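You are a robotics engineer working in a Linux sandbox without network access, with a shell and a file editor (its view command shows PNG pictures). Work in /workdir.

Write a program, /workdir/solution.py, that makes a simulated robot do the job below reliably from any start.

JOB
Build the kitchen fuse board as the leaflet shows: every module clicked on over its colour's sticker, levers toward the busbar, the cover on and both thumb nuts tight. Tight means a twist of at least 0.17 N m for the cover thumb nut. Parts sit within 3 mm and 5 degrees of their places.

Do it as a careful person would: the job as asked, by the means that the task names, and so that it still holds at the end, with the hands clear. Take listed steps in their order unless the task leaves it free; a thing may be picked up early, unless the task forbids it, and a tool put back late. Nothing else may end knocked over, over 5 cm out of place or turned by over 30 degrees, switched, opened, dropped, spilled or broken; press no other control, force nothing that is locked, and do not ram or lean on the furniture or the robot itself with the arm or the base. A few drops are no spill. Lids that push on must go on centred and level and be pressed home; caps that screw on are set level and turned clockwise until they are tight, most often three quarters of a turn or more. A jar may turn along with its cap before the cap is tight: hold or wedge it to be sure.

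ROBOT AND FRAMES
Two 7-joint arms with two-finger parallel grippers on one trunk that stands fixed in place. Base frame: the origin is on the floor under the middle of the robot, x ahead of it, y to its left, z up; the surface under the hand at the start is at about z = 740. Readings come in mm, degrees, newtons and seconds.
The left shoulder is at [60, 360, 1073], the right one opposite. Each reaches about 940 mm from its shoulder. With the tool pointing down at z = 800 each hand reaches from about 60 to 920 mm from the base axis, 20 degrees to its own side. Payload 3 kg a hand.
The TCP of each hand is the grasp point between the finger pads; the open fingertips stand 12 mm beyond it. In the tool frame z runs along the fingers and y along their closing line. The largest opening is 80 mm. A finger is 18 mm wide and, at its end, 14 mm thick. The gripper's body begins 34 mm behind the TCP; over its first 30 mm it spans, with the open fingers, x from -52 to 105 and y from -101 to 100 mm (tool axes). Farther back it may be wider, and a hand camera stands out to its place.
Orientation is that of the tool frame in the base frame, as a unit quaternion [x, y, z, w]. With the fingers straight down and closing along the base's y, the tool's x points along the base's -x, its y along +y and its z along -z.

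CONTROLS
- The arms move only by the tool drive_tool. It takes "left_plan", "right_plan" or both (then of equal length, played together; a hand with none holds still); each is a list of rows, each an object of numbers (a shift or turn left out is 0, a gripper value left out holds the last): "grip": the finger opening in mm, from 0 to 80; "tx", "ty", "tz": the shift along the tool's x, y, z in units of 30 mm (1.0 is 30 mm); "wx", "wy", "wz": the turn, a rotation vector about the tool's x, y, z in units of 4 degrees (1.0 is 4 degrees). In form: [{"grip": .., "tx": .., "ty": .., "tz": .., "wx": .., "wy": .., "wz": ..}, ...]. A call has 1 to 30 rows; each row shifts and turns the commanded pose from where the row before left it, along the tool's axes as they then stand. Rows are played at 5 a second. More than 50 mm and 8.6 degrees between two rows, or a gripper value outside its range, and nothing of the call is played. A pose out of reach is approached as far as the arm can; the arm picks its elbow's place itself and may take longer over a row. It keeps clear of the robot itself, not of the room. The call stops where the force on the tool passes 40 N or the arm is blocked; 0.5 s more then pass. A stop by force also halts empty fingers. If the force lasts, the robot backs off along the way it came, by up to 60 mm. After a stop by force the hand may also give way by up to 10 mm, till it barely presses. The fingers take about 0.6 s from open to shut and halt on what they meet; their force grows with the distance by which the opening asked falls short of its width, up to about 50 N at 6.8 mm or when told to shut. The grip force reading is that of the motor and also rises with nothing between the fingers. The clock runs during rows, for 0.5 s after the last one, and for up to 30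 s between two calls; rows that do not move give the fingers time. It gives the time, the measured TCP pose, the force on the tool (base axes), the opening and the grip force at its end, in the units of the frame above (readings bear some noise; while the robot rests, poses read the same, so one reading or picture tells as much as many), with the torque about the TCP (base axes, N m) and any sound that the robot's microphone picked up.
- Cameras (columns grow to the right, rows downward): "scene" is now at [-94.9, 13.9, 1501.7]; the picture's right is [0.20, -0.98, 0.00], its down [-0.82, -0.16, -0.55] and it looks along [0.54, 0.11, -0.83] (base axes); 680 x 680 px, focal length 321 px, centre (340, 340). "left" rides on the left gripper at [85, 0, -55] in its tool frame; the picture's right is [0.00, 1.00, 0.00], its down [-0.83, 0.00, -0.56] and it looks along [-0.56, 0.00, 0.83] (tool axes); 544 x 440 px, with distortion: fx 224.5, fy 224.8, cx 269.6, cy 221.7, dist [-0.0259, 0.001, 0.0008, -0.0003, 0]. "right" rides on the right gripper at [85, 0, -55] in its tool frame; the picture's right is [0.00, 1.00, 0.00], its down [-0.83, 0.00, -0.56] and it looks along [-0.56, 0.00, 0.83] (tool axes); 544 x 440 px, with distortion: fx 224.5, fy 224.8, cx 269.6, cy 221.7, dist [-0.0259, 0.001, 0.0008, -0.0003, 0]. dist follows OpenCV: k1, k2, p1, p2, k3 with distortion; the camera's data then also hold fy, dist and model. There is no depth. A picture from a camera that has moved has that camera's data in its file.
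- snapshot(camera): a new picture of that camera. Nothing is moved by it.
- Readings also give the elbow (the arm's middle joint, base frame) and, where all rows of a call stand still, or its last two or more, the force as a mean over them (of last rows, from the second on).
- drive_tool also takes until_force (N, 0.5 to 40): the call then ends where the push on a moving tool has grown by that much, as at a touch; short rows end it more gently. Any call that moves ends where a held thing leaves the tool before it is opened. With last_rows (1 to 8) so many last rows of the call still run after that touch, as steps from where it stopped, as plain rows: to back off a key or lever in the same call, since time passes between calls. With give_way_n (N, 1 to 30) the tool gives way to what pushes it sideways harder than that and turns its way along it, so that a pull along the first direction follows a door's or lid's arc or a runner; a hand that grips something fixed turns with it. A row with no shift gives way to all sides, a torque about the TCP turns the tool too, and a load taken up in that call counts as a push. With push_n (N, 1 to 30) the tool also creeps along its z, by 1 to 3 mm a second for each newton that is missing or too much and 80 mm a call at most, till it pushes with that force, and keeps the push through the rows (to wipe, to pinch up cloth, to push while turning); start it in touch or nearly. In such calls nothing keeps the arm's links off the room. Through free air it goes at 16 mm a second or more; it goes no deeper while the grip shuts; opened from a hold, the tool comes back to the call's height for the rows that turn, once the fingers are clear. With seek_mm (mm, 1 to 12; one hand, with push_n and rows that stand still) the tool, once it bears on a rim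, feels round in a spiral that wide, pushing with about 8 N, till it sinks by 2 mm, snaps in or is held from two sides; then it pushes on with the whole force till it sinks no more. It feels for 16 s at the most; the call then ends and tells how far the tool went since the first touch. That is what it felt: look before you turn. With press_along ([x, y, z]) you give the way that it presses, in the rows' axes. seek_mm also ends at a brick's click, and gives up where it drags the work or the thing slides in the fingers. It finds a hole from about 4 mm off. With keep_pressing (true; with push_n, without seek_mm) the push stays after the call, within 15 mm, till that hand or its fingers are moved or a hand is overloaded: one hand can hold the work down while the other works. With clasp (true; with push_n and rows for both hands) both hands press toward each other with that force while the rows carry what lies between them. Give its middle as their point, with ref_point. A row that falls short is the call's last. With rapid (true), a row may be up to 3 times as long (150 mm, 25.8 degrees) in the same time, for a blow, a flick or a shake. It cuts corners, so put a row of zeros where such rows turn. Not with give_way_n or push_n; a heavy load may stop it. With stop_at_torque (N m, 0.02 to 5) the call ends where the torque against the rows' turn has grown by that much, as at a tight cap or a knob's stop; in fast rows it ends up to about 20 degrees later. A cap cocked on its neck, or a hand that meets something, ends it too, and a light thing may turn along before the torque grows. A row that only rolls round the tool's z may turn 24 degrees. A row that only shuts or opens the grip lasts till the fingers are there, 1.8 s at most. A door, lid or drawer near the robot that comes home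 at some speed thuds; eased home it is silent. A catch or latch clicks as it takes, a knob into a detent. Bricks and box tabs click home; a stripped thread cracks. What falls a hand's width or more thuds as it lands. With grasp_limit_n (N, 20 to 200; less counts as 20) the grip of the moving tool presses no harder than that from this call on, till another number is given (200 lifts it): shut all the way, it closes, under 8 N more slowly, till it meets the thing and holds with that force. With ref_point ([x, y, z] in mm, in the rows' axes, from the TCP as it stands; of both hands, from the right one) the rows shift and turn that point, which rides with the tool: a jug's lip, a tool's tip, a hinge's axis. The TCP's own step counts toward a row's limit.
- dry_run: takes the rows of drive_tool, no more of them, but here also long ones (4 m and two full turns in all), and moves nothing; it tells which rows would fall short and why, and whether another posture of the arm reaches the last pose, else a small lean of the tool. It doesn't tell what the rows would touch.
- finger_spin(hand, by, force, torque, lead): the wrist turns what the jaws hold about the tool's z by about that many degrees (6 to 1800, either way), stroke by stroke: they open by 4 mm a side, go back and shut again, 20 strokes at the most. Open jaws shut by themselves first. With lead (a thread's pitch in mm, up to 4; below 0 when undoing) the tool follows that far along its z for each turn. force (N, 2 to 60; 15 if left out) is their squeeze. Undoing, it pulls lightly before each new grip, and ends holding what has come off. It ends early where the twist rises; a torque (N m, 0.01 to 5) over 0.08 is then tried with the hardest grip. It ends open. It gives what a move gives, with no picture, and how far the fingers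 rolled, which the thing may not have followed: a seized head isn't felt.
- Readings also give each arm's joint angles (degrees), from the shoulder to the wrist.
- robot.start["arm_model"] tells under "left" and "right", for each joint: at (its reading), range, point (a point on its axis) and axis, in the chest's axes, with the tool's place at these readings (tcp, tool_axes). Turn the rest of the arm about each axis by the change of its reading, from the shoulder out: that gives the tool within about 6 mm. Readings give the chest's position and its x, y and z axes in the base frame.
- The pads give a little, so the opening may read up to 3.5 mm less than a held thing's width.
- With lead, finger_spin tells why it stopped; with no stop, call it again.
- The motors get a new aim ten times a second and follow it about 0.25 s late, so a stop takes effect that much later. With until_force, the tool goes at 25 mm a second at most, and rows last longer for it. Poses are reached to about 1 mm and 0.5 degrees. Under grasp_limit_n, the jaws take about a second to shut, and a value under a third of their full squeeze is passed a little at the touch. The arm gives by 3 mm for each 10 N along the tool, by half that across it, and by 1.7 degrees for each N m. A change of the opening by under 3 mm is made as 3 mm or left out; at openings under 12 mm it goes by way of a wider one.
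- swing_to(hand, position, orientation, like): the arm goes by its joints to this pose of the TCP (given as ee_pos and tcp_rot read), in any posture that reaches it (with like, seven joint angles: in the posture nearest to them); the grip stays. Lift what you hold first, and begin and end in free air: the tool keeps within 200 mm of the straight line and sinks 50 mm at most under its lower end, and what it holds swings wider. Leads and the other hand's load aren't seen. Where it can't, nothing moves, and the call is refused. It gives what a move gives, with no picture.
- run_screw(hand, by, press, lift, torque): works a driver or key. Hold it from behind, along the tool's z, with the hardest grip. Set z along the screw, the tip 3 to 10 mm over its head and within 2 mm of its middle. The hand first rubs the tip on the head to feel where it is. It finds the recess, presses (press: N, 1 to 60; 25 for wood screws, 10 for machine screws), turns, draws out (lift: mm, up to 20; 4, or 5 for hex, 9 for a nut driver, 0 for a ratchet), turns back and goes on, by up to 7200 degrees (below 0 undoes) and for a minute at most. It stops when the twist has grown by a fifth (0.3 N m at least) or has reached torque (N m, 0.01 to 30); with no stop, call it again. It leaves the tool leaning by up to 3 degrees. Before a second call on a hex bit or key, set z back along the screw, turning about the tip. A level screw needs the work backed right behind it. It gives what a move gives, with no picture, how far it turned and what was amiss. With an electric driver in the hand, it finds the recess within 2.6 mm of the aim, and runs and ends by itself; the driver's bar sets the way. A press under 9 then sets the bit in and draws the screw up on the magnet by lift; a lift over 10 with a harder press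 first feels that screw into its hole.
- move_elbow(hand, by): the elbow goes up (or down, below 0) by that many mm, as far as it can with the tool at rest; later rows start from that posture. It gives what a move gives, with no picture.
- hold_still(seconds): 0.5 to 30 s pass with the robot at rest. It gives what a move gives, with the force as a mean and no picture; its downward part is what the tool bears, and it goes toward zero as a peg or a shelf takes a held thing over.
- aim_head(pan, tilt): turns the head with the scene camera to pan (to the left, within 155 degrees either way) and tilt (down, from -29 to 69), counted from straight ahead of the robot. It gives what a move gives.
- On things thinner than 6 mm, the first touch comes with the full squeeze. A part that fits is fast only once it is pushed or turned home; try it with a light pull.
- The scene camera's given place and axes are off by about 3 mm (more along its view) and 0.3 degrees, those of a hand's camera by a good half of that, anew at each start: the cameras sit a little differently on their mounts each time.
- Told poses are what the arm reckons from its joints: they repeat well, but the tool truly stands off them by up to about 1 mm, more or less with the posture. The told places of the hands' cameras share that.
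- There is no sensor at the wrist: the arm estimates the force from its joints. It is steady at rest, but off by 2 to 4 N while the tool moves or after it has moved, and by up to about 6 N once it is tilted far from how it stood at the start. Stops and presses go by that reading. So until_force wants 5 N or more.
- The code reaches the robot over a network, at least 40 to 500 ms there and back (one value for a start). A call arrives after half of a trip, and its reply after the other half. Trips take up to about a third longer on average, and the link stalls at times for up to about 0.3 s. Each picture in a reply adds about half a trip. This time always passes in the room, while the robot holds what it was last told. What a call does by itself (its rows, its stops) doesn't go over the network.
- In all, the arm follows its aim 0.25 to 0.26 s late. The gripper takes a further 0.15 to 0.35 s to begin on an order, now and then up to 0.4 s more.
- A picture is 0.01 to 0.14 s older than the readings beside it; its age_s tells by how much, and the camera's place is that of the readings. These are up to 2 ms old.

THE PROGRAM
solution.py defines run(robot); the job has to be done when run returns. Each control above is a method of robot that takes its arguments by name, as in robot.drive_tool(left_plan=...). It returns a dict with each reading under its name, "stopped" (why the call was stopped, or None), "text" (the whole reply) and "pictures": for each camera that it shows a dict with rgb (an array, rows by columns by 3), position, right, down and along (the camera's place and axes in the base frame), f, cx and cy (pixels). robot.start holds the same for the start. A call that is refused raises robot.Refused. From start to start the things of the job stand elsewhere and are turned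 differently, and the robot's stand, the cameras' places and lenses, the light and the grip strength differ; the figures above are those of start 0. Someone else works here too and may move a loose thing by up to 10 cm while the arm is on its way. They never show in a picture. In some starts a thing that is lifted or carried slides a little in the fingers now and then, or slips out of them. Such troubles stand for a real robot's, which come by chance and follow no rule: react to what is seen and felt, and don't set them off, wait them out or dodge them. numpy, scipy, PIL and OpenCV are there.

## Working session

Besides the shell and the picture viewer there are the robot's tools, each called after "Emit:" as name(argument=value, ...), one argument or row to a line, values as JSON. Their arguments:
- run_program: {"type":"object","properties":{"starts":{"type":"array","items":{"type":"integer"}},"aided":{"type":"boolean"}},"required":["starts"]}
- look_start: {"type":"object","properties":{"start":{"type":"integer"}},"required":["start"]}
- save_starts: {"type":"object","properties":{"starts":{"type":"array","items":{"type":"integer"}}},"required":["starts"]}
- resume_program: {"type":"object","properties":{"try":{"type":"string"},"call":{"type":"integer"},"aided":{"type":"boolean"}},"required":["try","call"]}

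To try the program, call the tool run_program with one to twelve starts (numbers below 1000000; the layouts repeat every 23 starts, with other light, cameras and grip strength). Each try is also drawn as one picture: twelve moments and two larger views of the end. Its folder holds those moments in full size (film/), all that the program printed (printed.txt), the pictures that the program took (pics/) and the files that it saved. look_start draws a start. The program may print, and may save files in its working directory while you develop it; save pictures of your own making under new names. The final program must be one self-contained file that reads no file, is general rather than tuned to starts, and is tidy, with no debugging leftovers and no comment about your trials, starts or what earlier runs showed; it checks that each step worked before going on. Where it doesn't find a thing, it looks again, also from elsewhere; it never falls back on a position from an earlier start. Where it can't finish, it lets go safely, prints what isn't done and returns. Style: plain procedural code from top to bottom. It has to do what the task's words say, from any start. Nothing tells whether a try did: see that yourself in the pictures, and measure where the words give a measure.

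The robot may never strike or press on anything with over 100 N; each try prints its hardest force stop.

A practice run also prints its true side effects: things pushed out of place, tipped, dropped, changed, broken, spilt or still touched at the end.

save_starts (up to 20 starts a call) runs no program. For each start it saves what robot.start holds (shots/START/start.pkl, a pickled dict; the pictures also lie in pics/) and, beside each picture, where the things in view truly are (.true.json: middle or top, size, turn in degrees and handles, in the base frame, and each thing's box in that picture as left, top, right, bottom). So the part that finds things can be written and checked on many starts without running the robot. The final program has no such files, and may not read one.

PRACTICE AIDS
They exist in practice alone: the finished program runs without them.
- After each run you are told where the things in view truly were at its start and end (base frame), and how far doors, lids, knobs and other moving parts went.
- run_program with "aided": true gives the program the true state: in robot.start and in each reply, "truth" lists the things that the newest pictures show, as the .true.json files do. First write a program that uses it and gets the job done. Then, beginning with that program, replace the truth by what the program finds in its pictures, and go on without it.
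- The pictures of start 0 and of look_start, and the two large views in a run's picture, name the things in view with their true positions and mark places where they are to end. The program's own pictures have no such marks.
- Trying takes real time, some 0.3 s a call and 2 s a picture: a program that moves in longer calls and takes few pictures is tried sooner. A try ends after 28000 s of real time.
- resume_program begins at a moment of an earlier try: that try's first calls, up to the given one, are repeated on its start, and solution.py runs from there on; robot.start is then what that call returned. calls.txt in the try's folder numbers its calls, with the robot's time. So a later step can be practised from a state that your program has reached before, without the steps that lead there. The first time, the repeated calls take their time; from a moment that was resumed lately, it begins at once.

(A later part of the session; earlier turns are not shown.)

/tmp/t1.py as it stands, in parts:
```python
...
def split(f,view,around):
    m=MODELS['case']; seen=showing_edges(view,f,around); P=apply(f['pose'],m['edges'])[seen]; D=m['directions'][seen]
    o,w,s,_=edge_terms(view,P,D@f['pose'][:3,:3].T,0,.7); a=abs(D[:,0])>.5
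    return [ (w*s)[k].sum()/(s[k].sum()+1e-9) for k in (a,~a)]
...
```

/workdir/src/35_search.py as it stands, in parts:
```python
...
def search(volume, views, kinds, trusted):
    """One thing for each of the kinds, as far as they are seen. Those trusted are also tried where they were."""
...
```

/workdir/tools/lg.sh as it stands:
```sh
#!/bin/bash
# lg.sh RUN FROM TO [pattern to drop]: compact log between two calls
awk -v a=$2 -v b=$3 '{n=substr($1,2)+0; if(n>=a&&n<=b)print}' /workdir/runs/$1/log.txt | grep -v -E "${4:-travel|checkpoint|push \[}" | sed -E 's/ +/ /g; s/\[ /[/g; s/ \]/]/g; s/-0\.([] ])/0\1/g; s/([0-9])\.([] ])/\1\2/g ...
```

```bash
cd /workdir && for sc in "60 276" "60 649" "62 1318" "63 35" "64 35" "64 865" "64 920" "66 331" "69 130"; do set -- $sc; echo "-- $1 $2"; W=150 tools/lg.sh 035_start$1 $(($2-14)) $2 'checkpoint|push \[|survey|travel' | tail -4;  W=150 tools/lg.sh 035_start$1 $(($2+1)) $(($2+50)) 'checkpoint|push \[|survey|travel' | grep === | head -1; done; cat src/70_survey.py
```

```text
-- 60 276
[265] set down at -0.8 over table 4.3 48.5
[267] === neutral bar [352.5 -16.9 746.9] left site 0 [-10.5 0 21] y-90 p-35 > y0 p55 slack 14 worth 18 to [297.5 270]
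[273] fit seen neutral bar shift [0 -2.2 -0.1] turn [0 0 0.3] sharp 0.56 n 288 [0.42, 0.45, 0.45]
[275] fit seen neutral bar shift [1.6 -1.8 0.3] turn [0 0 3.3] sharp 0.08 n 284 [0.01, 0.02, 0.02]
[325] === neutral bar [306 51.2 746.8] left site 0 [-10.5 0 21] y-92 p-35 > y0 p55 slack 14 worth 16 to [297.5 270]
-- 60 649
[635] fit seen purple module shift [-0.3 1.1 0.3] turn [0.1 0.1 -0.6] sharp 0.50 n 252 [0.46, 0.47, 0.46]
[637] fit seen purple module shift [0.5 -0.3 1.2] turn [0.2 0.2 0.2] sharp 0.44 n 265 [0.38, 0.38, 0.38]
[647] gripped 47.0 of 45.0 off [-0.1 0 0.4]
[688] === purple module [901.5 -80.3 777.7] right site 1 [0 10 67.5] y52 p-45 > y60 p-45 slack 14 worth 16 to [817.5 -40]
-- 62 1318
[1311] seated [1.1 0.1 -1.1] [0.2 -0.6 0]
[1311] === nut [534.2 153.8 750.1] right site 0 [0 6 14.5] y90 p0 > y-47 p0 slack 14 worth 16 SEAT
[1315] fit seen nut shift [-0.2 0.3 0.1] turn [0 0 0] sharp 0.41 n 88 [0.31, 0.31, 0.33]
[1317] fit seen nut shift [0.8 -2.5 0] turn [0 0 -2] sharp 0.08 n 72 [0.03, 0.03, 0.03]
[1362] === nut [626.5 176.9 750.2] left site 0 [0 4 14.5] y-90 p0 > y-92 p0 slack 14 worth 17 SEAT
-- 63 35
[26] === grommet [229.4 -155.7 750.9] left site 0 [0 0 21.5] y-76 p0 > y-87 p0 slack 14 worth 20 SEAT
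[32] fit seen grommet shift [-0.2 0.4 -0.1] turn [0 0 0.5] sharp 0.61 n 132 [0.52, 0.52, 0.52]
[34] fit seen grommet shift [0.3 1.8 -0.1] turn [0 0 1.4] sharp 0.04 n 132 [0.01, 0.01, 0.01]
[77] === grommet [423.7 -13 751.7] left site 0 [0 0 24.5] y147 p7 > y-86 p7 slack 9 worth 20 SEAT
-- 64 35
[26] === grommet [494.2 172.1 750.7] left site 0 [0 0 21.5] y-71 p0 > y-180 p0 slack 14 worth 20 SEAT
[32] fit seen grommet shift [0.5 -0.5 -0.2] turn [0 0 -0.1] sharp 0.41 n 132 [0.36, 0.36, 0.36]
[34] fit seen grommet shift [0.2 -1 0.1] turn [0 0 -3.3] sharp 0.02 n 133 [0.01, 0.01, 0.01]
[77] === grommet [322 -22.2 750.5] left site 0 [0 0 21.5] y147 p0 > y0 p0 slack 14 worth 20 SEAT
-- 64 865
[855] seated [1.4 0 -0.3] [0.1 -1.3 -0.2]
[855] === white module SKEW [866.7 -117.2 750.3] right site 0 [-10 0 65] y52 p-30 > y0 p60 slack 24 worth 18 to [312.5 -120]
[859] fit seen white module shift [-1.2 -0.5 -1.1] turn [-0.1 0 -0.2] sharp 0.71 n 192 [0.69, 0.68, 0.68]
[861] fit seen white module shift [0.9 0.9 0.5] turn [-0.1 0 0.1] sharp 0.62 n 179 [0.59, 0.59, 0.59]
[907] === white module SKEW [867 -117.5 750.1] right site 0 [-10 0 65] y52 p-30 > y0 p60 slack 24 worth 16 to [312.5 -120]
-- 64 920
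[907] === white module SKEW [867 -117.5 750.1] right site 0 [-10 0 65] y52 p-30 > y0 p60 slack 24 worth 16 to [312.5 -120]
[913] fit seen white module shift [-0.6 0 -1] turn [-0.1 0 -0.2] sharp 0.70 n 192 [0.67, 0.68, 0.67]
[915] fit seen white module shift [0.4 0.5 0.8] turn [-0.1 0 -0.1] sharp 0.62 n 182 [0.6, 0.6, 0.6]
[962] === white module [868.2 -117.2 749.9] right site 2 [-10 1 36] y156 p38 > y30 p38 slack 14 worth 21 to [329 -148.6]
-- 66 331
[320] set down at -0.1 over table 3.1 48.7
[322] === earth bar [320.4 139.9 746.9] left site 0 [-10.5 0 21] y-120 p-35 > y0 p55 slack 14 worth 18 to [462.5 222.5]
[328] fit seen earth bar shift [-0.1 -0.4 0] turn [0 0 0] sharp 0.55 n 287 [0.33, 0.33, 0.24]
[330] fit seen earth bar shift [0.3 0.7 0.5] turn [0 0 4.1] sharp 0.11 n 285 [0.02, 0.03, 0.02]
[375] === earth bar [370.9 179.7 747.5] left site 0 [-10.5 0 21] y-113 p-35 > y0 p55 slack 14 worth 19 to [467.5 222.5]
-- 69 130
[123] seated [0 0 -0.1] [-1.1 0.6 0.3]
[123] === grommet [307.5 60.5 751.4] left site 1 [0 0 21.5] y169 p0 > y0 p0 slack 14 worth 24 to [610 372.5]
[127] fit seen grommet shift [-0.5 -0.9 -0.2] turn [0 0 -1.1] sharp 0.61 n 93 [0.37, 0.4, 0.52]
[129] fit seen grommet shift [0 0 0] turn [0 0 0] sharp 0.00 n 0 [0.0]
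[174] === grommet [306.6 60.3 751.2] right site 1 [0 0 24.5] y169 p27 > y-120 p27 slack 14 worth 16 to [605 312.5]

# ---------------------------------------------------------------- looking round and getting about

def look(hand):
    picture = JOB['robot'].snapshot(camera=hand)['pictures'][hand]
    log_look(picture, hand)  #dev
    return make_view(picture, hand, JOB['reply'][hand + '_ee_pos'], opening(hand))


def standing():
    """All known things but the one in the hand."""
    return others_than(JOB['load']) if JOB['load'] else JOB['things']


def way_is_clear(hand, start, end, points):
    """Whether hand, arm and load miss everything while the joints go from start to end."""
    joints, load = np.linspace(start, end, int(abs(end - start).max() / 4) + 2), JOB['load']
    for angles, tool in zip(joints, raised(forward(hand, joints)[0], -10)):
        if load:
            pose, boxes = tool @ np.linalg.inv(load['grasp']), MODELS[load['kind']]['boxes']
            if over_table(pose, boxes) < 12 or clearance(pose, boxes, points) < 12:
                return False
        if over_table(tool, body_boxes()) < 30 or hand_clearance(tool, opening(hand), points) < 12 or arm_clearance(hand, angles, points) < 0:
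            return False
    return True


def load_gone():
    return bool(JOB['load']) and abs(opening(JOB['hand']) - JOB['load']['opening']) > 2.5


def rise(hand, goal, least):
    """Goes up until the way to above the goal is clear; gives the pose there and its joint angles."""
    points, lifts = obstacles(standing()), np.arange(0, 361, 30)
    ends, end_spare = inverse(hand, np.array([raised(goal, lift) for lift in lifts]))
    for _ in range(4):
        here = tool_now(hand)
        starts, start_spare = inverse(hand, np.array([raised(here, lift) for lift in lifts]))
        starts[0], start_spare[0] = joints_now(hand), 1
        pairs = sorted(((a, b) for a in np.flatnonzero(start_spare > 0) for b in np.flatnonzero(end_spare > 0)), key=sum)
        clear = (pair for pair in pairs if lifts[pair[1]] >= least and way_is_clear(hand, starts[pair[0]], ends[pair[1]], points))
        first, last = next(clear, pairs[-1] if pairs else (0, 0))
        note('travel', hand, goal[:3, 3], np.round(yaw_pitch(goal)), 'lifts', lifts[first], lifts[last], 'HIGHEST' if not pairs or (first, last) == pairs[-1] else '')  #dev
        if first == 0 or not move(hand, raised(here, lifts[first])):
            break
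    return raised(goal, lifts[last]), ends[last]


def travel(hand, goal):
    """Up, across, and down to the goal, on a higher way if one is barred; True if the tool got there."""
    for retry in range(3):
        above, joints = rise(hand, goal, 60 * retry)
        if not load_gone() and swing(hand, above, joints, straight=retry == 1):
            return move(hand, goal)
        if load_gone():
            break
        move(hand, raised(tool_now(hand), 60))
    return False


def park(hand):
    goal = hand_pose((PARK[0], SIDE[hand] * PARK[1], PARK[2]), 0)
    if np.linalg.norm(tool_now(hand)[:3, 3] - goal[:3, 3]) > 30:
        travel(hand, goal)


def use(hand):
    """Gets the other arm out of the way."""
    park('left' if hand == 'right' else 'right')
    JOB['hand'] = hand


def survey_poses(x, y, yaw, pitch):
    """Each survey looks from slightly different places."""
    x, y = x + 20 * np.cos(2.4 * JOB['surveys']) - 20, y + 45 * np.sin(2.4 * JOB['surveys'])
    return {hand: hand_pose((x, y - 400 * (hand == 'right'), SURVEY_HEIGHT), yaw, pitch) for hand in SIDE}


def survey_pictures():
    """Pictures of the whole table from both hands."""
    if JOB['surveys']:
        for hand in sorted(SIDE, key=lambda hand: hand != JOB['hand']):
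            travel(hand, survey_poses(*SURVEY[0])[hand])
    else:
        move_both({hand: raised(tool_now(hand), max(0, SURVEY_HEIGHT - tool_now(hand)[2, 3])) for hand in SIDE})
    call('drive_tool', left_plan=[{'grip': 80.0}], right_plan=[{'grip': 80.0}])
    views = []
    for station in SURVEY:
        move_both(survey_poses(*station))
        views += [look(hand) for hand in SIDE]
    JOB['surveys'] += 1
    return views


def close_pictures(thing):
    """Pictures from low over the place of a thing, from as many sides as an arm gets to."""
    points, centre = obstacles(JOB['things']), np.append(centre_of(thing)[:2], JOB['table'] + 45)
    tools = np.array([hand_pose(centre, yaw, pitch) @ frame((0, 0, -130)) for yaw in range(0, 360, 30) for pitch in (0, 25, -25, 45)])
    roomy = np.array([hand_clearance(raised(tool, -10), 80, points) >= 12 for tool in tools])
    usable = {hand: tools[roomy & (reach(hand, tools, points) > 8)] for hand in SIDE}
    hand = max(SIDE, key=lambda hand: len(usable[hand]))
    if not len(usable[hand]):
        return []
    eyes = (usable[hand] @ JOB['mounts'][hand])[:, :3, 3] - centre
    chosen = dict.fromkeys(np.linalg.norm(eyes - (x, y, 180), axis=1).argmin() for x, y in ((-80, 0), (0, 80), (80, 0), (0, -80)))
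    use(hand)
    set_grip(hand, 80)
    return [look(hand) for index in chosen if travel(hand, usable[hand][index])]


def learn_cameras(views):
    for hand in SIDE:
        own = [view for view in views if view['hand'] == hand]
        JOB['mounts'][hand] = frame(np.median([calibrate(view) for view in own], 0)) @ JOB['mounts'][hand]
        for view in own:
            view['camera'] = view['tool'] @ JOB['mounts'][hand]
        balance(hand, views)


def survey(doubted=None):
    """Finds the case, the parts that are still to go in, and all else that is in the way. Looks again if one is missing."""
    kinds = ['case'] + [kind for kind, _ in JOB['to do']]
    close = close_pictures(doubted) if doubted else []
    for _ in range(2):
        views = survey_pictures() + close
        if not JOB['tints']:
            learn_cameras(views)
        volume = colour_volume(views, *AREA)
        JOB['over table'] = table_outline(volume)
        found = search(volume, views, kinds, [thing for thing in JOB['things'] if thing is not doubted])
        JOB['things'] = [dict(thing, number=number) for number, thing in enumerate(found)]
        JOB['case'] = next((thing for thing in JOB['things'] if thing['kind'] == 'case'), None)
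        JOB['strangers'] = strangers(views, found, JOB['over table'])
        log_survey(views)  #dev
        if sum(thing['merit'] > SURE_MERIT for thing in found) == len(kinds):
            break
```

```bash
cd /workdir && cat exp/dev.py; head -c 1200 runs/035_start71/trace.txt; cat tools/env.py; cat tools/fv.py
```

```text
import json, pickle, time, os
np.set_printoptions(precision=1, suppress=True, linewidth=250)
JOB['calls'] = 0
LOG = open('log.txt', 'w') if os.environ.get('OFFLINE') is None else None
RESUME = None
def note(*a):
    s = '[%d %.0fs] ' % (JOB['calls'], JOB.get('reply', {}).get('t', 0)) + ' '.join(str(x) for x in a)
    if LOG: LOG.write(s + '\n'); LOG.flush()
    else: print(s)
def extra():
    r = JOB['reply']
    return [l[:260] for l in r['text'].split('\n') if l and not l.startswith(('left_', 'right_', 'chest', 'head', 't:', 'left joints', 'right joints', 'stops so far'))]
def log_call(control, arguments):
    JOB['calls'] += 1
    ex = extra()
    if LOG:
        h = JOB['hand']; t = tool_now(h); C = JOB['case']['pose'] if JOB.get('case') else np.eye(4)
        with open('trace.txt', 'a') as f:
            f.write('%d %s %s %s %s F %s T %s op %s %s %s\n' % (JOB['calls'], control[:5], h[0], (np.linalg.inv(C) @ t)[:3, 3], np.round(yaw_pitch(t), 1), force_now(h) @ C[:3, :3],
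                    (100 * np.array(JOB['reply'][h + '_wrist_torque']) @ C[:3, :3]).round(), opening(h), 'STOP' if JOB['reply']['stopped'] else '', [l for l in ex if l.startswith('heard')] or ''))
    ex = [l.split('; the commanded')[0] for l in ex if 'changed by as much as was asked' not in l]
    if ex: note('   !', control, {k: v for k, v in arguments.items() if k in ('until_force', 'push_n', 'seek_mm')} or '', ex)
def shot(name, view, things, others=()):
    s = 2
    im = cv2.resize((255 * (view['image'][:400] / 255) ** .75).astype(np.uint8), None, fx=s, fy=s, interpolation=cv2.INTER_CUBIC)
    for k, t in enumerate(things):
        P = apply(t['pose'], MODELS[t['kind']]['edges'])
        for q in (project(view, P[showing_edges(view, t, others)])[0] + .5) * s - .5:
            cv2.circle(im, (int(q[0] * 16), int(q[1] * 16)), 10, ((255, 0, 0), (0, 255, 255))[k % 2], -1, cv2.LINE_AA, 4)
    cv2.imwrite('v%04d_%s.jpg' % (JOB['calls'], name), im[:, :, ::-1])
def log_fit(tag, view, start, fitted, around, colour):
    ax = view['tool'][:3, :3] if tag == 'load' else np.eye(3)
    note('  fit', tag, start['kind'], 'shift', (centre_of(fitted) - centre_of(start)) @ ax, 'turn', rotation_vector(fitted['pose'] @ np.linalg.inv(start['pose'])) @ ax,
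         'sharp %.2f n %d' % (fitted['sharpness'], fitted['samples']), np.round(colour, 2).tolist() or '')
    cv2.imwrite('i%04d.png' % JOB['calls'], view['image'][:, :, ::-1])
    with open('fits.pkl', 'ab') as f:
        pickle.dump({'call': JOB['calls'], 'tag': tag, 'kind': start['kind'], 'start': start['pose'], 'pose': fitted['pose'], 'left': len(JOB['to do']),
                     'view': {k: view[k] for k in ('focal', 'centre', 'hand', 'gap', 'tool', 'camera')}, 'around': [{'kind': t['kind'], 'pose': t['pose']} for t in around]}, f)
def log_survey(views):
    JOB.pop('debug', None)
    if JOB['surveys'] > 1:
        keep = [dict({k: v[k] for k in ('focal', 'centre', 'hand', 'gap', 'tool', 'camera')}, image=cv2.imencode('.png', v['image'])[1]) for v in views]
        pickle.dump({'views': keep, 'tints': JOB['tints'], 'things': JOB['things'], 'left': len(JOB['to do'])}, open('survey%04d.pkl' % JOB['calls'], 'wb'))
    note('survey:', '; '.join('%s %s %s %.2f' % (t['kind'], centre_of(t)[:2].round().astype(int), ('up' if turn_of(t) in UPRIGHT else turn_of(t)) if rests_flat(t) else 'ASKEW %s' % t['pose'][2, :3].round(2).tolist(), t['merit']) for t in JOB['things']))
    missing = [k for k, _ in JOB['to do']]
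    for t in JOB['things']:
        if t['kind'] in missing: missing.remove(t['kind'])
    if missing or JOB['surveys'] > 1: print('survey', JOB['calls'], missing or '', [t['kind'] for t in JOB['things'] if not rests_flat(t)] or '')
def log_choice(kind, choice):
    if not choice: note('=== ', kind, 'NO PLAN'); print(kind, 'NO PLAN'); return
    th, o = choice; a = yaw_pitch(tool_at(th['pose'], o)); b = yaw_pitch(o['goal'] @ o['grasp'])
    note('=== ', kind, ('' if th['kind'] == kind else 'CLEAR ' + th['kind']) + ('SKEW' if 'skew' in o else ''), centre_of(th), '%s site %d %s y%d p%d > y%d p%d slack %d worth %.0f' % (o['hand'], o['site'], o['grasp'][:3, 3].round(1), *np.round(a), *np.round(b), o['gap'] - o['width'], o['worth']), 'SEAT' if 'seat' in o else 'to %s' % o['goal'][:2, 3])
def checkpoint(choice=None):
    state = {k: v for k, v in JOB.items() if k not in ('robot', 'reply')}; state['doubted'] = choice and choice[0]
    pickle.dump(state, open('state%04d.pkl' % JOB['calls'], 'wb'))
    note('checkpoint', JOB['to do'][0][0] if JOB['to do'] else '', 'cpu %.0f' % time.process_time())
def resumed(robot):
    if RESUME is None: return False
    import base64, zlib
    JOB.update(pickle.loads(zlib.decompress(base64.b64decode(RESUME))), robot=robot, reply=robot.start)
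    for kind, blocks in kind_blocks().items(): build_model(kind, blocks)
    done = steps()[:len(steps()) - len(JOB['to do'])]
    for kind, seats in done: add_to_case(kind, seats[0])
    JOB['to do'] = steps()[len(done):]; JOB.setdefault('surveys', 1); JOB.setdefault('failed', []); JOB.setdefault('leeway', 0)
    if JOB.get('doubted'): survey(JOB.pop('doubted'))
    return True
def rep(tag, goal=None):
    h = JOB['hand']; r = JOB['reply']; t = tool_now(h); C = JOB['case']['pose'][:3, :3]
    note('##', tag, 'off', (t[:3, 3] - goal[:3, 3]) @ C, 'turn', rotation_vector(t @ np.linalg.inv(goal)) @ C, 'F', np.array(r[h + '_contact_force']) @ C, 'op', r[h + '_opening'])
SHOTS = []
def log_look(p, hand):
    JOB['calls'] += 1
    if not JOB['tints']:
        SHOTS.append(dict(p, hand=hand, tcp=JOB['reply'][hand + '_ee_pos'], gap=opening(hand)))
        if len(SHOTS) == 2 * len(SURVEY):
            pickle.dump(SHOTS, open('survey.pkl', 'wb')); SHOTS.clear()
1 drive l [ 538.2  200.2 1049.7] [-0.  0.] F [ 0.9  0.8 -0.1] T [-15.  -4.  -3.] op 80.0  
2 drive l [ 538.3  200.2 1049.8] [-0.  0.] F [0.9 0.7 0. ] T [-15.  -5.  -3.] op 80.0  
3 drive l [ 330.2  300.2 1050.1] [ 0.1 19.9] F [ 2.3  1.6 -1.1] T [-18.  21.   8.] op 80.0  
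6 drive l [ 329.4   99.6 1049.6] [-0.1 20. ] F [ 1.6  0.9 -0.3] T [-9.  1. -5.] op 80.0  
9 drive l [ 500.1  100.5 1050.7] [-0.2 33.8] F [ 2.2 -0.1 -0.1] T [ -6.  15. -16.] op 80.0  
12 drive l [ 499.1  300.1 1049.3] [ 0.3 34.3] F [ 2.6  0.1 -0.7] T [-4. 20. -5.] op 80.0  
15 drive l [ 620.8  299.3 1049.9] [179.7  34.1] F [-2.4  1.6 -1.1] T [-12. -51.   2.] op 80.0  
18 drive l [ 620.2   99.9 1050.3] [-180.    34.1] F [-1.2  0.3 -1.8] T [-17. -38.  -3.] op 80.0  
21 drive l [ 799.4  101.5 1050.4] [-180.    34.1] F [-0.9  0.7 -1.7] T [ -1. -44.  11.] op 80.0  
24 drive l [ 799.4  300.2 1048.6] [-180.    34.1] F [-0.1  0.1 -1.5] T [ -4. -34.  21.] op 80.0  
27 swing l [-234.6 -325.4  308.3] [179.9  34.1] F [ 0.2 -0.8 -1. ] T [ 1. 24. 16.] op 80.0  
28 drive l [-234.5 -325.6  308.4] [-180.    34.1] F [ 0.2 -0.8 -1. ] T [-4. 28. 17.] op 80.0  
29 drive l [-234.6 -325.8  308.4] [-180.    34.1] F [ 0.6 -0.2 -1. ] T [ 4. import glob,pickle,json,time,sys
import os; os.environ['OFFLINE']='1'
exec(''.join(open(f).read() for f in sorted(glob.glob('/workdir/src/*.py'))+['/workdir/exp/dev.py']))
np.set_printoptions(precision=2, suppress=True, linewidth=200)
for _k,_b in kind_blocks().items(): build_model(_k,_b)
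M0=frame(CAMERA_AT,(0,CAMERA_LEAN,0))@frame(turn=(0,0,90)); JOB['mounts']={h:M0 for h in SIDE}
def tile(ims,cols):
    H=max(i.shape[0] for i in ims);W=max(i.shape[1] for i in ims)
    M=np.zeros(((len(ims)+cols-1)//cols*H,cols*W,3),np.uint8)
    for k,i in enumerate(ims): M[k//cols*H:k//cols*H+i.shape[0],k%cols*W:k%cols*W+i.shape[1]]=i
    return M
def save(f,im): cv2.imwrite(f,np.ascontiguousarray(im[:,:,::-1]))
def draw(view,things,others=(),size=None,scale=2,gamma=.7,pad=10):
    U=[]
    for t in things:
        P=apply(t['pose'],MODELS[t['kind']]['edges']); U.append(project(view,P[in_sight(view,P,[*things,*others])])[0])
    uv=np.concatenate(U) if U else np.zeros((0,2))
    if size and len(uv): lo=uv.min(0)-pad; hi=uv.max(0)+pad; s=size/(hi-lo).max()
    else: lo=np.zeros(2); hi=np.array([544,390.]); s=size/544 if size else scale
    im=cv2.warpAffine((255*(view['image']/255)**gamma).astype(np.uint8),np.array([[s,0,-s*lo[0]],[0,s,-s*lo[1]]]),tuple(((hi-lo)*s).astype(int)),flags=cv2.INTER_CUBIC)
    for k,u in enumerate(U):
        for q in (u-lo)*s: cv2.circle(im,(int(q[0]*16),int(q[1]*16)),10,((255,0,0),(0,255,255),(255,0,255))[k%3],-1,cv2.LINE_AA,4)
    return im
def survey_views(folder):
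    P=pickle.load(open(folder+'/survey.pkl','rb'))
    JOB['mounts']={h:M0 for h in SIDE}
    mk=lambda p:make_view(p,p['hand'],p['tcp'],p['gap'])
    C={h:np.array([calibrate(mk(p)) for p in P if p['hand']==h]) for h in SIDE}
    JOB['mounts']={h:frame(np.median(C[h],0))@M0 for h in SIDE}
    return [mk(p) for p in P],C
def truth(s):
    T={}
    for c in ['scene','left','right']:
        for t in json.load(open(f'/workdir/shots/{s%23}/pics/000_{c}.true.json'))['things']: T[(t['name'],tuple(t['centre']))]=t
    return list(T.values())
KIND={'fuse board case':'case','fuse board cover':'cover','cable entry grommet':'grommet','yellow busbar':'busbar','red isolator':'red module','yellow safety trip':'yellow module','black hob breaker':'dark module','purple oven breaker':'purple module','blue worktop breaker':'blue module','orange washer breaker':'orange module','pink fridge breaker':'pink module','green lighting breaker':'green module','blanking module':'white module','rail end stop':'end stop'}
def true_things(s,V):
    out=[]
    for t in truth(s):
        k=KIND.get(t['name'])
        if not k: continue
        m=MODELS[k]['middle']; c=[]
        for tilt in ((90,-90) if t['tilt']>45 else (0,)):
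          for dy in ((0,90,180,270) if tilt else (0,)):
            th=dict(kind=k,pose=flat(*t['centre'][:2],740.3+(m[2] if not tilt else t['size'][0]/2),t['yaw']+dy)@frame(turn=(0,tilt,0))@frame(-m))
            c.append(fit(th,V,np.array([3,3,.5,.1,.1,3.])))
        out.append(max(c,key=lambda r:r['sharpness']))
    return out
JOB["table"]=740.0; JOB["tints"]={}; JOB["failed"]=[]; JOB["leeway"]=0; JOB["things"]=[]
PAL=np.array([[60,110,50],[255,255,255],[128,128,128],[0,130,130],[255,0,0],[255,220,0],[255,128,0],[255,130,200],[140,0,200],[0,90,255],[0,255,0]])
def paint(m): return (PAL[m.argmax(-1)]*(m.max(-1,keepdims=True)/255)).astype(np.uint8)
WANT=[('case',1),('cover',1),('busbar',1),('earth bar',1),('neutral bar',1)]+[(c+' module',1) for c in ('red','yellow','purple','blue','orange','pink','green','dark','white')]+[('end stop',2),('nut',2),('grommet',3)]
def against(s,t):
    c=[(np.linalg.norm(centre_of(t)[:2]-u['centre'][:2]),u) for u in truth(s) if KIND.get(u['name'])==t['kind']]
    if not c: return 'n/a'
    d,u=min(c,key=lambda a:a[0]); yaw=np.degrees(np.arctan2(t['pose'][1,0],t['pose'][0,0]))
    return 'err %.1f'%d+(' yaw %.1f'%wrap(yaw-u['yaw']) if u['tilt']<45 else ' lying' if abs(t['pose'][2,2])<.5 else ' NOT LYING')
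_d=pickle.load(open('/workdir/shots/0/start.pkl','rb')); JOB['arms']=_d['arm_model']; JOB['chest']=frame(_d['chest position']); JOB['hand']='left'
def scene_of(f):
    s=int(f.split('start')[1]); c=f'/workdir/view/scene{s}.pkl'
    import os
    if not os.path.exists(c):
        V,C=survey_views(f)
        for h in SIDE: balance(h,V)
        vol=colour_volume(V,*AREA); out=table_outline(vol)
        JOB['over table']=out; JOB['things']=[]; found=search(vol,V,[k for k,n in WANT for _ in range(n)],[])
        for i,t in enumerate(found): t['number']=i
        pickle.dump({'things':found,'over table':out,'strangers':strangers(V,found,out)},open(c,'wb'))
    JOB.update(pickle.load(open(c,'rb'))); JOB['case']=[t for t in JOB['things'] if t['kind']=='case'][0]
def map_picture(extra=()):
    im=np.zeros((*JOB['over table'].shape,3),np.uint8); im[JOB['over table']>0]=(0,60,0)
    for P,col in ((JOB['strangers'],(1,.3,.3)),(np.concatenate([top_points(t) for t in JOB['things']]),(1,1,3))):
        P=P[np.argsort(P[:,2])]; c=np.round((P[:,:2]-AREA[0])/CELL).astype(int); ok=((c>=0)&(c<np.array(im.shape[1::-1])-1)).all(1)
        for dx in (0,1):
            for dy in (0,1): im[c[ok,1]+dy*(col[2]<1),c[ok,0]+dx*(col[2]<1)]=np.clip((50+(P[ok,2:]-740)*.7)*col,0,255)
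    for x,y in extra: cv2.circle(im,(int((x-AREA[0][0])/CELL),int((y-AREA[0][1])/CELL)),3,(255,255,0),-1)
    return im[::-1].copy()
def records(folder):
    """logged fits of a run, each with its picture"""
    import re
    R=[]
    with open(folder+'/fits.pkl','rb') as f:
        while True:
            try: R.append(pickle.load(f))
            except EOFError: break
    if os.path.exists(folder+'/i%04d.png'%R[0]['call']):
        for r in R: r['view']['image']=np.ascontiguousarray(cv2.imread(folder+'/i%04d.png'%r['call'])[:,:,::-1])
        return R
    pics=[]
    for p in sorted(glob.glob(folder+'/pics/*.json')):
        j=json.load(open(p))
        if 'scene' not in p: pics.append((p,j))
    for r in R:
        p,j=min(pics,key=lambda a:np.linalg.norm(np.array(a[1]['position'])-r['view']['camera'][:3,3])+100*np.linalg.norm(np.array(a[1]['along'])-r['view']['camera'][:3,2]))
        j=dict(j,rgb=cv2.imread(p[:-5]+'.png')[:,:,::-1]); r['view']['image']=make_view(j,'left',[0,0,0],0)['image']; r['pic']=p
    return R
def closeups(folder,kind):
    D=pickle.load(open(folder+'/close.pkl','rb')); out=[]
    for s in D['shots']:
        if s['thing']['kind']==kind:
            s['view']['image']=cv2.imdecode(s['view']['image'],1); s['others']=[t for t in D['things'] if t['number']!=s['thing']['number']]; s['run']=folder; out.append(s)
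    return out
# fv.py RUN cols scale call... : pictures of those calls with the fitted edges
exec(open('/workdir/tools/env.py').read())
R=records('/workdir/runs/'+sys.argv[1]); ims=[]; s=float(sys.argv[3])
for c in sys.argv[4:]:
    raw=c.endswith('r'); c=int(c.rstrip('r'))
    rs=[r for r in R if r['call']==c]
    build_model('case',kind_blocks()['case'])
    for k,seats in steps()[:len(steps())-rs[0]['left']]: add_to_case(k,seats[0])
    im=draw(rs[0]['view'],[] if raw else rs,scale=s); cv2.putText(im,str(c),(4,14),0,.5,(255,255,0),1); ims.append(im)
save('/workdir/view/f.png',tile(ims,int(sys.argv[2])))
```

```bash
cd /workdir && cat src/35_search.py
```

```text
# ---------------------------------------------------------------- finding things

def chroma(image):
    logs = np.log(image.astype(np.float32) + 12)
    return logs[..., ::2] - logs[..., 1:2]


def ground_grid(low, high, step):
    return np.stack(np.meshgrid(np.arange(low[0], high[0], step), np.arange(low[1], high[1], step), [JOB['table']]), -1)[:, :, 0]


def balance(hand, views):
    """Learns how white and the table look in this hand's camera."""
    ground = ground_grid((220, -250), (900, 250), 6).reshape(-1, 3)
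    pixels = np.concatenate([view['image'][tuple(project(view, ground[in_sight(view, ground, [])])[0].astype(int).T[::-1])]
                             for view in views if view['hand'] == hand])
    tints = chroma(pixels)
    level = np.where(pixels.max(1) < 248, pixels.min(1), 0)
    white = np.median(tints[level >= np.percentile(level, 93)], 0)
    table = np.median(tints[np.linalg.norm(tints - white, axis=1) > 0.12], 0)
    for _ in range(3):
        table = tints[np.linalg.norm(tints - table, axis=1) < 0.07].mean(0)
    JOB['tints'][hand] = white, table - white


def like(tints, hue, shares, width, leeway=0.0):
    """How near the tints are to some share of the hue. With leeway, warmer or cooler light matters less."""
    squeeze = np.float32(np.eye(2) - leeway * np.outer(WARMTH, WARMTH))
    tints, hue = tints @ squeeze, np.float32(hue) @ squeeze
    share = np.clip(tints @ hue / (hue @ hue), *shares)
    return np.exp(-0.5 * ((tints - share[..., None] * hue) ** 2).sum(2) / width ** 2)


def memberships(view):
    """For each pixel, how much it looks like each of COLOURS (0 to 255)."""
    if 'colours' not in view:
        white, table = JOB['tints'][view['hand']]
        image = cv2.GaussianBlur(view['image'], (0, 0), 0.6)
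        tint, level = chroma(image) - white, image.max(2).astype(np.float32)
        strength = np.linalg.norm(tint, axis=2)

        tabletop, plain = like(tint, table, (0.75, 1.6), 0.065, 0.6), like(tint, table, (-0.2, 0.1), 0.07, 0.5)
        level /= np.median(level[tabletop > 0.5]) if (tabletop > 0.5).mean() > 0.03 else 0.6 * np.median(level)
        layers = [tabletop * (1 - plain) * np.clip(level * 8 - 0.8, 0, 1), plain * np.clip(level * 2 - 0.7, 0, 1),
                  plain * np.clip(level * 4 - 0.8, 0, 1) * np.clip(2.6 - level, 0.4, 1),
                  like(tint, table, (-0.4, 0.2), 0.14) * np.clip(2.0 - level * 2, 0.15, 1)]
        layers += [like(tint, HUES[name], (0.4, 1.5), 0.04 + 0.16 * strength) * np.clip(strength * 8 - 0.8, 0, 1) * (1 - tabletop)
                   for name in COLOURS[4:]]
        view['colours'] = (255 * np.dstack(layers)).astype(np.uint8)
    return view['colours']


def open_pixels(view):
    """For each pixel the cosine of its ray against straight down, and 0 where the hand is in the way."""
    rows, columns = np.indices(view['image'].shape[:2])
    rays = np.dstack([(columns - view['centre'][0]) / view['focal'], (rows - view['centre'][1]) / view['focal'], 0 * rows + 1])
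    steep = np.clip(-rays @ view['camera'][2, :3] / np.linalg.norm(rays, axis=2), 0, 1).astype(np.float32)
    steep[BODY_ROW:] = 0
    for box in grown(finger_boxes(view['gap']), 1.5):
        outline = project(view, apply(view['tool'], corners(box)))[0]
        cv2.fillConvexPoly(steep, cv2.convexHull(outline.astype(np.int32)), 0)
    return steep


def plane_picture(view, image, low, size, step, height):
    """The image as it falls on a level grid at that height over the table."""
    to_camera = np.linalg.inv(view['camera'])[:3] @ np.array([[step, 0, low[0]], [0, step, low[1]], [0, 0, JOB['table'] + height], [0, 0, 1]])
    lens = np.array([[view['focal'], 0, view['centre'][0]], [0, view['focal'], view['centre'][1]], [0, 0, 1]])
    return cv2.warpPerspective(image, lens @ to_camera, size, flags=cv2.INTER_LINEAR | cv2.WARP_INVERSE_MAP)


def colour_volume(views, low, high):
    """How well the views agree on each colour, at each place over a patch of the table."""
    size = tuple(int(n) for n in np.ceil((np.array(high) - low) / CELL))
    layered = []
    for view in views:
        weight = open_pixels(view) ** 4
        stack = (np.dstack([memberships(view), np.full(weight.shape, 255, np.uint8)]) * weight[..., None]).astype(np.uint8)
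        layered.append([np.ascontiguousarray(stack[..., k:k + 4]) for k in (0, 4, 8)])
    volume = np.zeros((LAYERS, size[1], size[0], len(COLOURS)), np.uint8)
    for layer in range(LAYERS):
        total = np.zeros((size[1], size[0], 12), np.uint16)
        for view, images in zip(views, layered):
            total += np.dstack([plane_picture(view, image, low, size, CELL, layer * LAYER) for image in images])
        volume[layer] = total[..., :-1] * (255 / (total[..., -1:] + np.float32(8)))
    return {'values': volume, 'low': np.array(low, float)}


def resting(kind, turn):
    """The pose of a thing that is turned so and rests on the plane z = 0, with its middle over the origin."""
    pose = frame(turn=turn) @ frame(-MODELS[kind]['middle'])
    return raised(pose, -apply(pose, corners(MODELS[kind]['boxes']))[:, 2].min())


def turns_near(thing):
    """The six ways of resting, the nearest to the thing's pose first."""
    return sorted(UPRIGHT + SIDES + ENDS + TOP, key=lambda turn: -frame(turn=turn)[2, :3] @ thing['pose'][2, :3])


def turn_of(thing):
    return turns_near(thing)[0]


def over_table(pose, boxes):
    return apply(pose, corners(boxes))[:, 2].min() - JOB['table']


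def rests_flat(thing):
    """Whether the thing stands on the table alone, on one of its six sides."""
    squarely = abs(thing['pose'][2, :3]).max() > np.cos(np.radians(5))
    return squarely and abs(over_table(thing['pose'], MODELS[thing['kind']]['boxes'])) < 4


def level(thing):
    """The thing's pose without the small errors of height and tilt that pictures leave."""
    rest = resting(thing['kind'], turn_of(thing))
    turn = thing['pose'] @ np.linalg.inv(rest)
    return flat(*centre_of(thing)[:2], JOB['table'], np.degrees(np.arctan2(turn[1, 0], turn[0, 0]))) @ rest


def from_above(model, pose, half):
    """Heights and colours of a thing at that pose, on a millimetre grid about the origin."""
    steps = np.arange(-half, half) + 0.5
    heights, paints = np.zeros((2, 2 * half, 2 * half), np.uint8)
    for row, y in enumerate(steps):
        starts = apply(np.linalg.inv(pose), np.c_[steps, 0 * steps + y, 0 * steps + 200])
        enter, leave = passage(starts, -pose[2, :3], model['boxes'])
        tops = np.where(enter < leave, 200 - enter + 0.001 * np.arange(enter.shape[1]), 0)
        heights[row], paints[row] = tops.max(1).round(), model['colours'][tops.argmax(1)] * tops.any(1)
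    return heights, paints


def template(kind, turn):
    """Points on a resting thing's top with their colours, and points just beside it that must not have those colours."""
    model = MODELS[kind]
    if turn not in model.setdefault('templates', {}):
        pose, half = resting(kind, turn), int(model['radius']) + 10
        heights, paints = from_above(model, pose, half)
        points, colours, weights, anchor = [], [], [], None
        for paint in sorted(set(paints.ravel()) - {0}, key=lambda c: (c > 3, (paints == c).sum() if c > 3 else -int(c))):
            mask = (paints == paint).astype(np.uint8)
            depth = cv2.distanceTransform(mask, cv2.DIST_L2, 3)
            tops = cv2.dilate(heights * mask, np.ones((11, 11), np.uint8))
            beside = (tops > 0) & (cv2.dilate(mask, np.ones((5, 5), np.uint8)) == 0) & (heights <= tops + 1)
            for area, levels, sign in ((depth >= min(1.9, depth.max()), heights, 1.0), (beside, tops, -0.7)):
                rows, columns = np.nonzero(area)
                count = int(np.clip(mask.sum() ** 0.5, 6, 40))
                chosen = np.random.default_rng(0).permutation(len(rows))[:count]
                points += [(columns[k] + 0.5 - half, rows[k] + 0.5 - half, levels[rows[k], columns[k]]) for k in chosen]
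                colours += [paint] * len(chosen)
                weights += [sign * count ** -0.4] * len(chosen)
            if anchor is None or paint > 3 and depth.max() > 1.8:
                row, column = np.unravel_index(depth.argmax(), depth.shape)
                anchor = np.array([column + 0.5 - half, row + 0.5 - half, 0]), int(round(heights[row, column] / LAYER)), paint
        rows, columns = np.nonzero(abs(cv2.distanceTransform((paints == 0).astype(np.uint8), cv2.DIST_L2, 3) - 7) < 1)
        chosen = np.random.default_rng(0).permutation(len(rows))[:16]
        points += [(columns[k] + 0.5 - half, rows[k] + 0.5 - half, min(8, heights.max())) for k in chosen]
        colours += [0] * len(chosen)
        weights = np.float32(weights + [0.4 * np.clip(weights, 0, None).sum() / len(chosen)] * len(chosen))
        model['templates'][turn] = (np.array(points) - anchor[0], np.array(colours), weights / weights.clip(0).sum() / 255,
                                    frame(-anchor[0]) @ pose, anchor[1:])
    return model['templates'][turn]


def proposals(volume, kind, turn, allowed, count):
    """The best places for a thing resting that way."""
    points, colours, weights, pose, (layer, paint) = template(kind, turn)
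    values = volume['values']
    likeness = (values[min(layer, LAYERS - 1), :, :, paint] * allowed).ravel()
    cells = np.argsort(-likeness.astype(int), kind='stable')[:6000 if paint <= 3 else 1500]
    cells = cells[likeness[cells] > 25].astype(np.int32)
    rows, columns = np.divmod(cells, values.shape[2])
    period = 360 if turn not in UPRIGHT else 1 if kind == 'nut' else 180 if kind in TWO_WAY else 360
    yaws = np.arange(0, period, min(10, 220 / MODELS[kind]['radius']))
    scores = np.zeros((len(yaws), len(cells)), np.float32)
    for k, yaw in enumerate(yaws):
        x, y, z = np.round(apply(flat(0, 0, 0, yaw), points) / [CELL, CELL, LAYER]).astype(np.int32).T
        offsets = (((np.minimum(z, LAYERS - 1) * values.shape[1] + y) * values.shape[2] + x) * len(COLOURS) + colours).astype(np.int32)
        scores[k] = values.take(cells[:, None] * len(COLOURS) + offsets, mode='clip') @ weights
    found, visits = [], np.zeros(len(cells))
    while len(found) < count and scores.size and scores.max() > 0.1:
        k, cell = np.unravel_index(scores.argmax(), scores.shape)
        x, y = volume['low'] + CELL * np.array([columns[cell], rows[cell]])
        found.append({'kind': kind, 'pose': flat(x, y, JOB['table'], yaws[k]) @ pose, 'match': float(scores[k, cell])})
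        near = np.hypot(rows - rows[cell], columns - columns[cell]) < 6
        visits += near
        scores[np.ix_(abs(wrap(yaws - yaws[k])) < 35, near)] = 0
        scores[:, visits >= (2 if kind == 'grommet' else 4)] = 0
    return found


def colour_match(thing, views, others):
    """How well the faces that the views show have the model's colours (0 to 1)."""
    model = MODELS[thing['kind']]
    points, normals = apply(thing['pose'], model['faces'][::3]), model['normals'][::3] @ thing['pose'][:3, :3].T
    sums, areas = np.zeros((2, len(COLOURS)))
    for view in views:
        rays = view['camera'][:3, 3] - points
        facing = (normals * rays).sum(1) / np.linalg.norm(rays, axis=1)
        seen = np.flatnonzero(facing > 0.2)
        seen = seen[in_sight(view, points[seen], [thing, *others])]
        columns, rows = np.round(project(view, points[seen])[0]).astype(int).T
        paints = model['paints'][::3][seen]
        shaded = np.where(paints == 1, 2, paints)
        likeness = np.maximum(memberships(view)[rows, columns, paints], memberships(view)[rows, columns, shaded]) / 255
        np.add.at(sums, paints, likeness * facing[seen])
        np.add.at(areas, paints, facing[seen])
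    return (sums / (areas + 1e-9)) @ areas ** 0.4 / ((areas ** 0.4).sum() + 1e-9)


def centre_of(thing):
    return apply(thing['pose'], [MODELS[thing['kind']]['middle']])[0]


def nearby(point, things, distance):
    return [thing for thing in things if np.linalg.norm(centre_of(thing) - point) < distance + MODELS[thing['kind']]['radius']]


def overlaps(thing, others):
    """Whether the thing takes up room that another one has. Only one that leans may reach over a rim."""
    for other in nearby(centre_of(thing), others, MODELS[thing['kind']]['radius']):
        for one, two in ((thing, other), (other, thing)):
            model, boxes = MODELS[one['kind']], MODELS[two['kind']]['boxes']
            points = apply(np.linalg.inv(two['pose']) @ one['pose'], (model['faces'] - 2.5 * model['normals'])[::5])
            if rests_flat(one) and rests_flat(two):
                boxes = np.array([[boxes[:, 0].min(0), boxes[:, 1].max(0)]])
            if (holder(points, grown(boxes, -1.0)) >= 0).mean() > 0.08:
                return True
    return False


def best_views(views, thing, count):
    points = apply(thing['pose'], MODELS[thing['kind']]['edges'][::12])
    merit = [in_sight(view, points, []).mean() / np.linalg.norm(view['camera'][:3, 3] - centre_of(thing)) ** 2 for view in views]
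    return [views[k] for k in np.argsort(merit)[::-1][:count]]


def ways_to_rest(kind):
    """The usual ways, and those that a fall may leave it in."""
    if kind in ('case', 'cover', 'nut'):
        return UPRIGHT, []
    count = 1 if kind in TWO_WAY else 2
    fallen, on_end = (ENDS, []) if kind == 'busbar' else (SIDES[:count], ENDS[:count])
    return UPRIGHT + fallen, on_end + [tuple(share * angle for angle in turn) for turn in fallen for share in LEANS]


def rated(thing, views, others, credit):
    """The thing, fitted to the views that show it best, with a merit for how well it fits."""
    chosen, around = best_views(views, thing, 5), nearby(centre_of(thing), others, 120)
    if not rests_flat(thing):
        thing = fit(thing, chosen, np.array([3, 3, 2, 4, 4, 5]), around, blurs=(4, 3, 3, 2, 2, 1.5, 1, 0.7, 0.7))
    if rests_flat(thing):
        thing = fit(dict(thing, pose=level(thing)), chosen, np.array([3, 3, 0.3, 0.05, 0.05, 5]), around)
    else:
        credit *= 0.85 if abs(over_table(thing['pose'], MODELS[thing['kind']]['boxes'])) < 4 else 0.4
    thing['colour'] = colour_match(thing, chosen, around)
    return dict(thing, merit=credit * thing['match'] ** 0.5 * thing['colour'] * thing['sharpness'])


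def candidates(volume, views, kind, others, free, count):
    """Places where a thing of that kind may be, fitted and rated. Falls are reckoned with only on looking again."""
    usual, after_fall = ways_to_rest(kind)
    tried = []
    for turn in usual:
        tried += [thing for thing in proposals(volume, kind, turn, free, 8 * count - 2) if not overlaps(thing, others)][:6 * count - 3]
    if JOB['things']:
        rims = cv2.dilate(free, np.ones((21, 21), np.uint8))
        fallen = [thing for turn in after_fall for thing in proposals(volume, kind, turn, rims, 2 * count) if not overlaps(thing, others)]
        tried += sorted(fallen, key=lambda thing: -thing['match'])[:4 * count + 3]
    least = 0.35 * max((thing['match'] for thing in tried), default=0)
    return [rated(thing, views, others, 0.85 if kind == 'busbar' and turn_of(thing) not in UPRIGHT else 1)
            for thing in tried if thing['match'] > least]


def search(volume, views, kinds, trusted):
    """One thing for each of the kinds, as far as they are seen. Those trusted are also tried where they were."""
    found = []
    for group in SEARCH_ORDER:
        wanted, free = [kind for kind in kinds if kind in group], JOB['over table'].copy()
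        if 'case' not in group:
            free &= 1 - cv2.morphologyEx((volume['values'][0, :, :, 0] < 50).astype(np.uint8), cv2.MORPH_OPEN, np.ones((50, 50), np.uint8))
        free[:, max(0, int((FARTHEST - volume['low'][0]) / CELL)):] = 0
        for other in found:
            cv2.fillConvexPoly(free, footprint(other, volume['low'], CELL), 0)
        fitted = [thing for kind in dict.fromkeys(wanted) for thing in candidates(volume, views, kind, found, free, wanted.count(kind))]
        fitted += [rated(thing, views, found, 1.15) for thing in trusted if thing['kind'] in wanted]
        JOB.setdefault('debug', []).extend(fitted)  #dev
        for thing in sorted(fitted, key=lambda thing: -thing['merit']):
            if thing['kind'] in wanted and thing['merit'] > LEAST_MERIT and not overlaps(thing, found):
                wanted.remove(thing['kind'])
                found.append(thing)
    return found


def table_outline(volume):
    """The cells of the volume's grid that lie over the table."""
    top = cv2.morphologyEx((volume['values'][0, :, :, 0] > 128).astype(np.uint8), cv2.MORPH_OPEN, np.ones((7, 7), np.uint8))
    labels = cv2.connectedComponents(cv2.dilate(top, np.ones((21, 21), np.uint8)))[1] * top
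    sizes = np.bincount(labels.ravel())[1:]
    large = np.isin(labels, np.flatnonzero(sizes > 0.1 * sizes.max()) + 1).astype(np.uint8)
    return cv2.fillConvexPoly(np.zeros_like(top), cv2.convexHull(cv2.findNonZero(large)), 1)
```

```bash
cd /workdir && cat > tools/slips.py <<'E'
import glob,re,sys,numpy as np
pat=sys.argv[1:] or ['0[2-9]*']
for f in sorted(sum((glob.glob('/workdir/runs/%s/log.txt'%p) for p in pat),[])):
    d=f[:-8]
    try: T={int(l.split()[0]):l for l in open(d+'/trace.txt')}
    except Exception: continue
    L=open(f).read().split('\n'); g=None; kind=''
    pos=lambda c:np.array(re.search(r'\[([^\]]*)\]',T[c]).group(1).split(),float)
    for l in L:
        m=re.match(r'\[(\d+) (\d+)s\]',l)
        if not m: continue
        c=int(m.group(1))
        if '===' in l: kind=' '.join(l.split('===')[1].split('[')[0].split()); seat='SEAT' in l
        if 'gripped' in l: g=c; tg=int(m.group(2))
        if 'left the tool' in l and g and c in T and g in T:
            a,b=pos(g),pos(c); print(d[-11:],c,'+%d calls +%ds'%(c-g,int(m.group(2))-tg),kind[:14],'S' if seat else '-','from',a.round().astype(int),'at',b.round().astype(int),'moved %d'%np.linalg.norm(b-a),'OVER' if abs(b[0])<140 and abs(b[1])<95 else ''); g=None
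E
python tools/slips.py '02[0-9]_*' '03*'
```

```text
026_start48 1071 +2 calls +5s cover S from [ -71 -264   36] at [-53 -77 156] moved 222 OVER
026_start50 243 +1 calls +1s busbar S from [331 -29  28] at [332 -29  89] moved 60 
026_start50 444 +3 calls +5s earth bar - from [ 225 -218   16] at [ 236 -199   79] moved 66 
026_start50 777 +2 calls +3s orange module S from [-108 -160   63] at [-53 -77 167] moved 144 OVER
026_start50 1178 +3 calls +5s cover S from [ -66 -163   36] at [  1  51 151] moved 252 OVER
026_start52 746 +1 calls +2s pink module S from [-190  198   65] at [-189  198  154] moved 89 
026_start52 1048 +2 calls +7s cover S from [  90 -260   38] at [ -1  49 184] moved 353 OVER
026_start54 653 +1 calls +1s blue module S from [193  41  64] at [193  41 124] moved 59 
026_start58 1087 +47 calls +82s nut S from [ 206 -176   15] at [ 88 -46  79] moved 186 OVER
034_start57 1007 +2 calls +4s cover - from [-103    8   87] at [-217   42  155] moved 137 
035_start60 1059 +2 calls +4s end stop S from [ -78 -308   32] at [ -22 -244  111] moved 115 
035_start61 473 +2 calls +5s yellow module - from [ 192 -214   34] at [ 152 -121  137] moved 144 
035_start62 399 +2 calls +6s earth bar - from [  54 -270   17] at [ 123 -218  100] moved 119 
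035_start62 631 +1 calls +1s dark module S from [-210  149   65] at [-210  150  155] moved 89 
035_start62 693 +1 calls +1s dark module - from [-189  147   61] at [-189  147  179] moved 118 
035_start63 523 +2 calls +4s yellow module - from [-134  296   30] at [ 10 180  96] moved 195 
035_start63 586 +4 calls +14s yellow module - from [-25 225  30] at [196 178 122] moved 244 
035_start63 651 +2 calls +3s yellow module S from [226 179  65] at [157 108 126] moved 115 
035_start65 492 +1 calls +1s dark module S from [-188  179   65] at [-188  179  155] moved 89 
035_start65 731 +2 calls +3s orange module S from [-161  -26   65] at [-133  -13  164] moved 104 OVER
035_start67 244 +2 calls +7s neutral bar - from [220 -86  20] at [ 308 -130  111] moved 134 
035_start67 628 +2 calls +3s dark module S from [-206   27   66] at [-178   19  166] moved 104 
035_start71 262 +1 calls +2s neutral bar - from [ -82 -290   18] at [ -82 -290   78] moved 60 
035_start71 377 +2 calls +4s neutral bar S from [ 273 -235   23] at [123 -99 121] moved 224 
```

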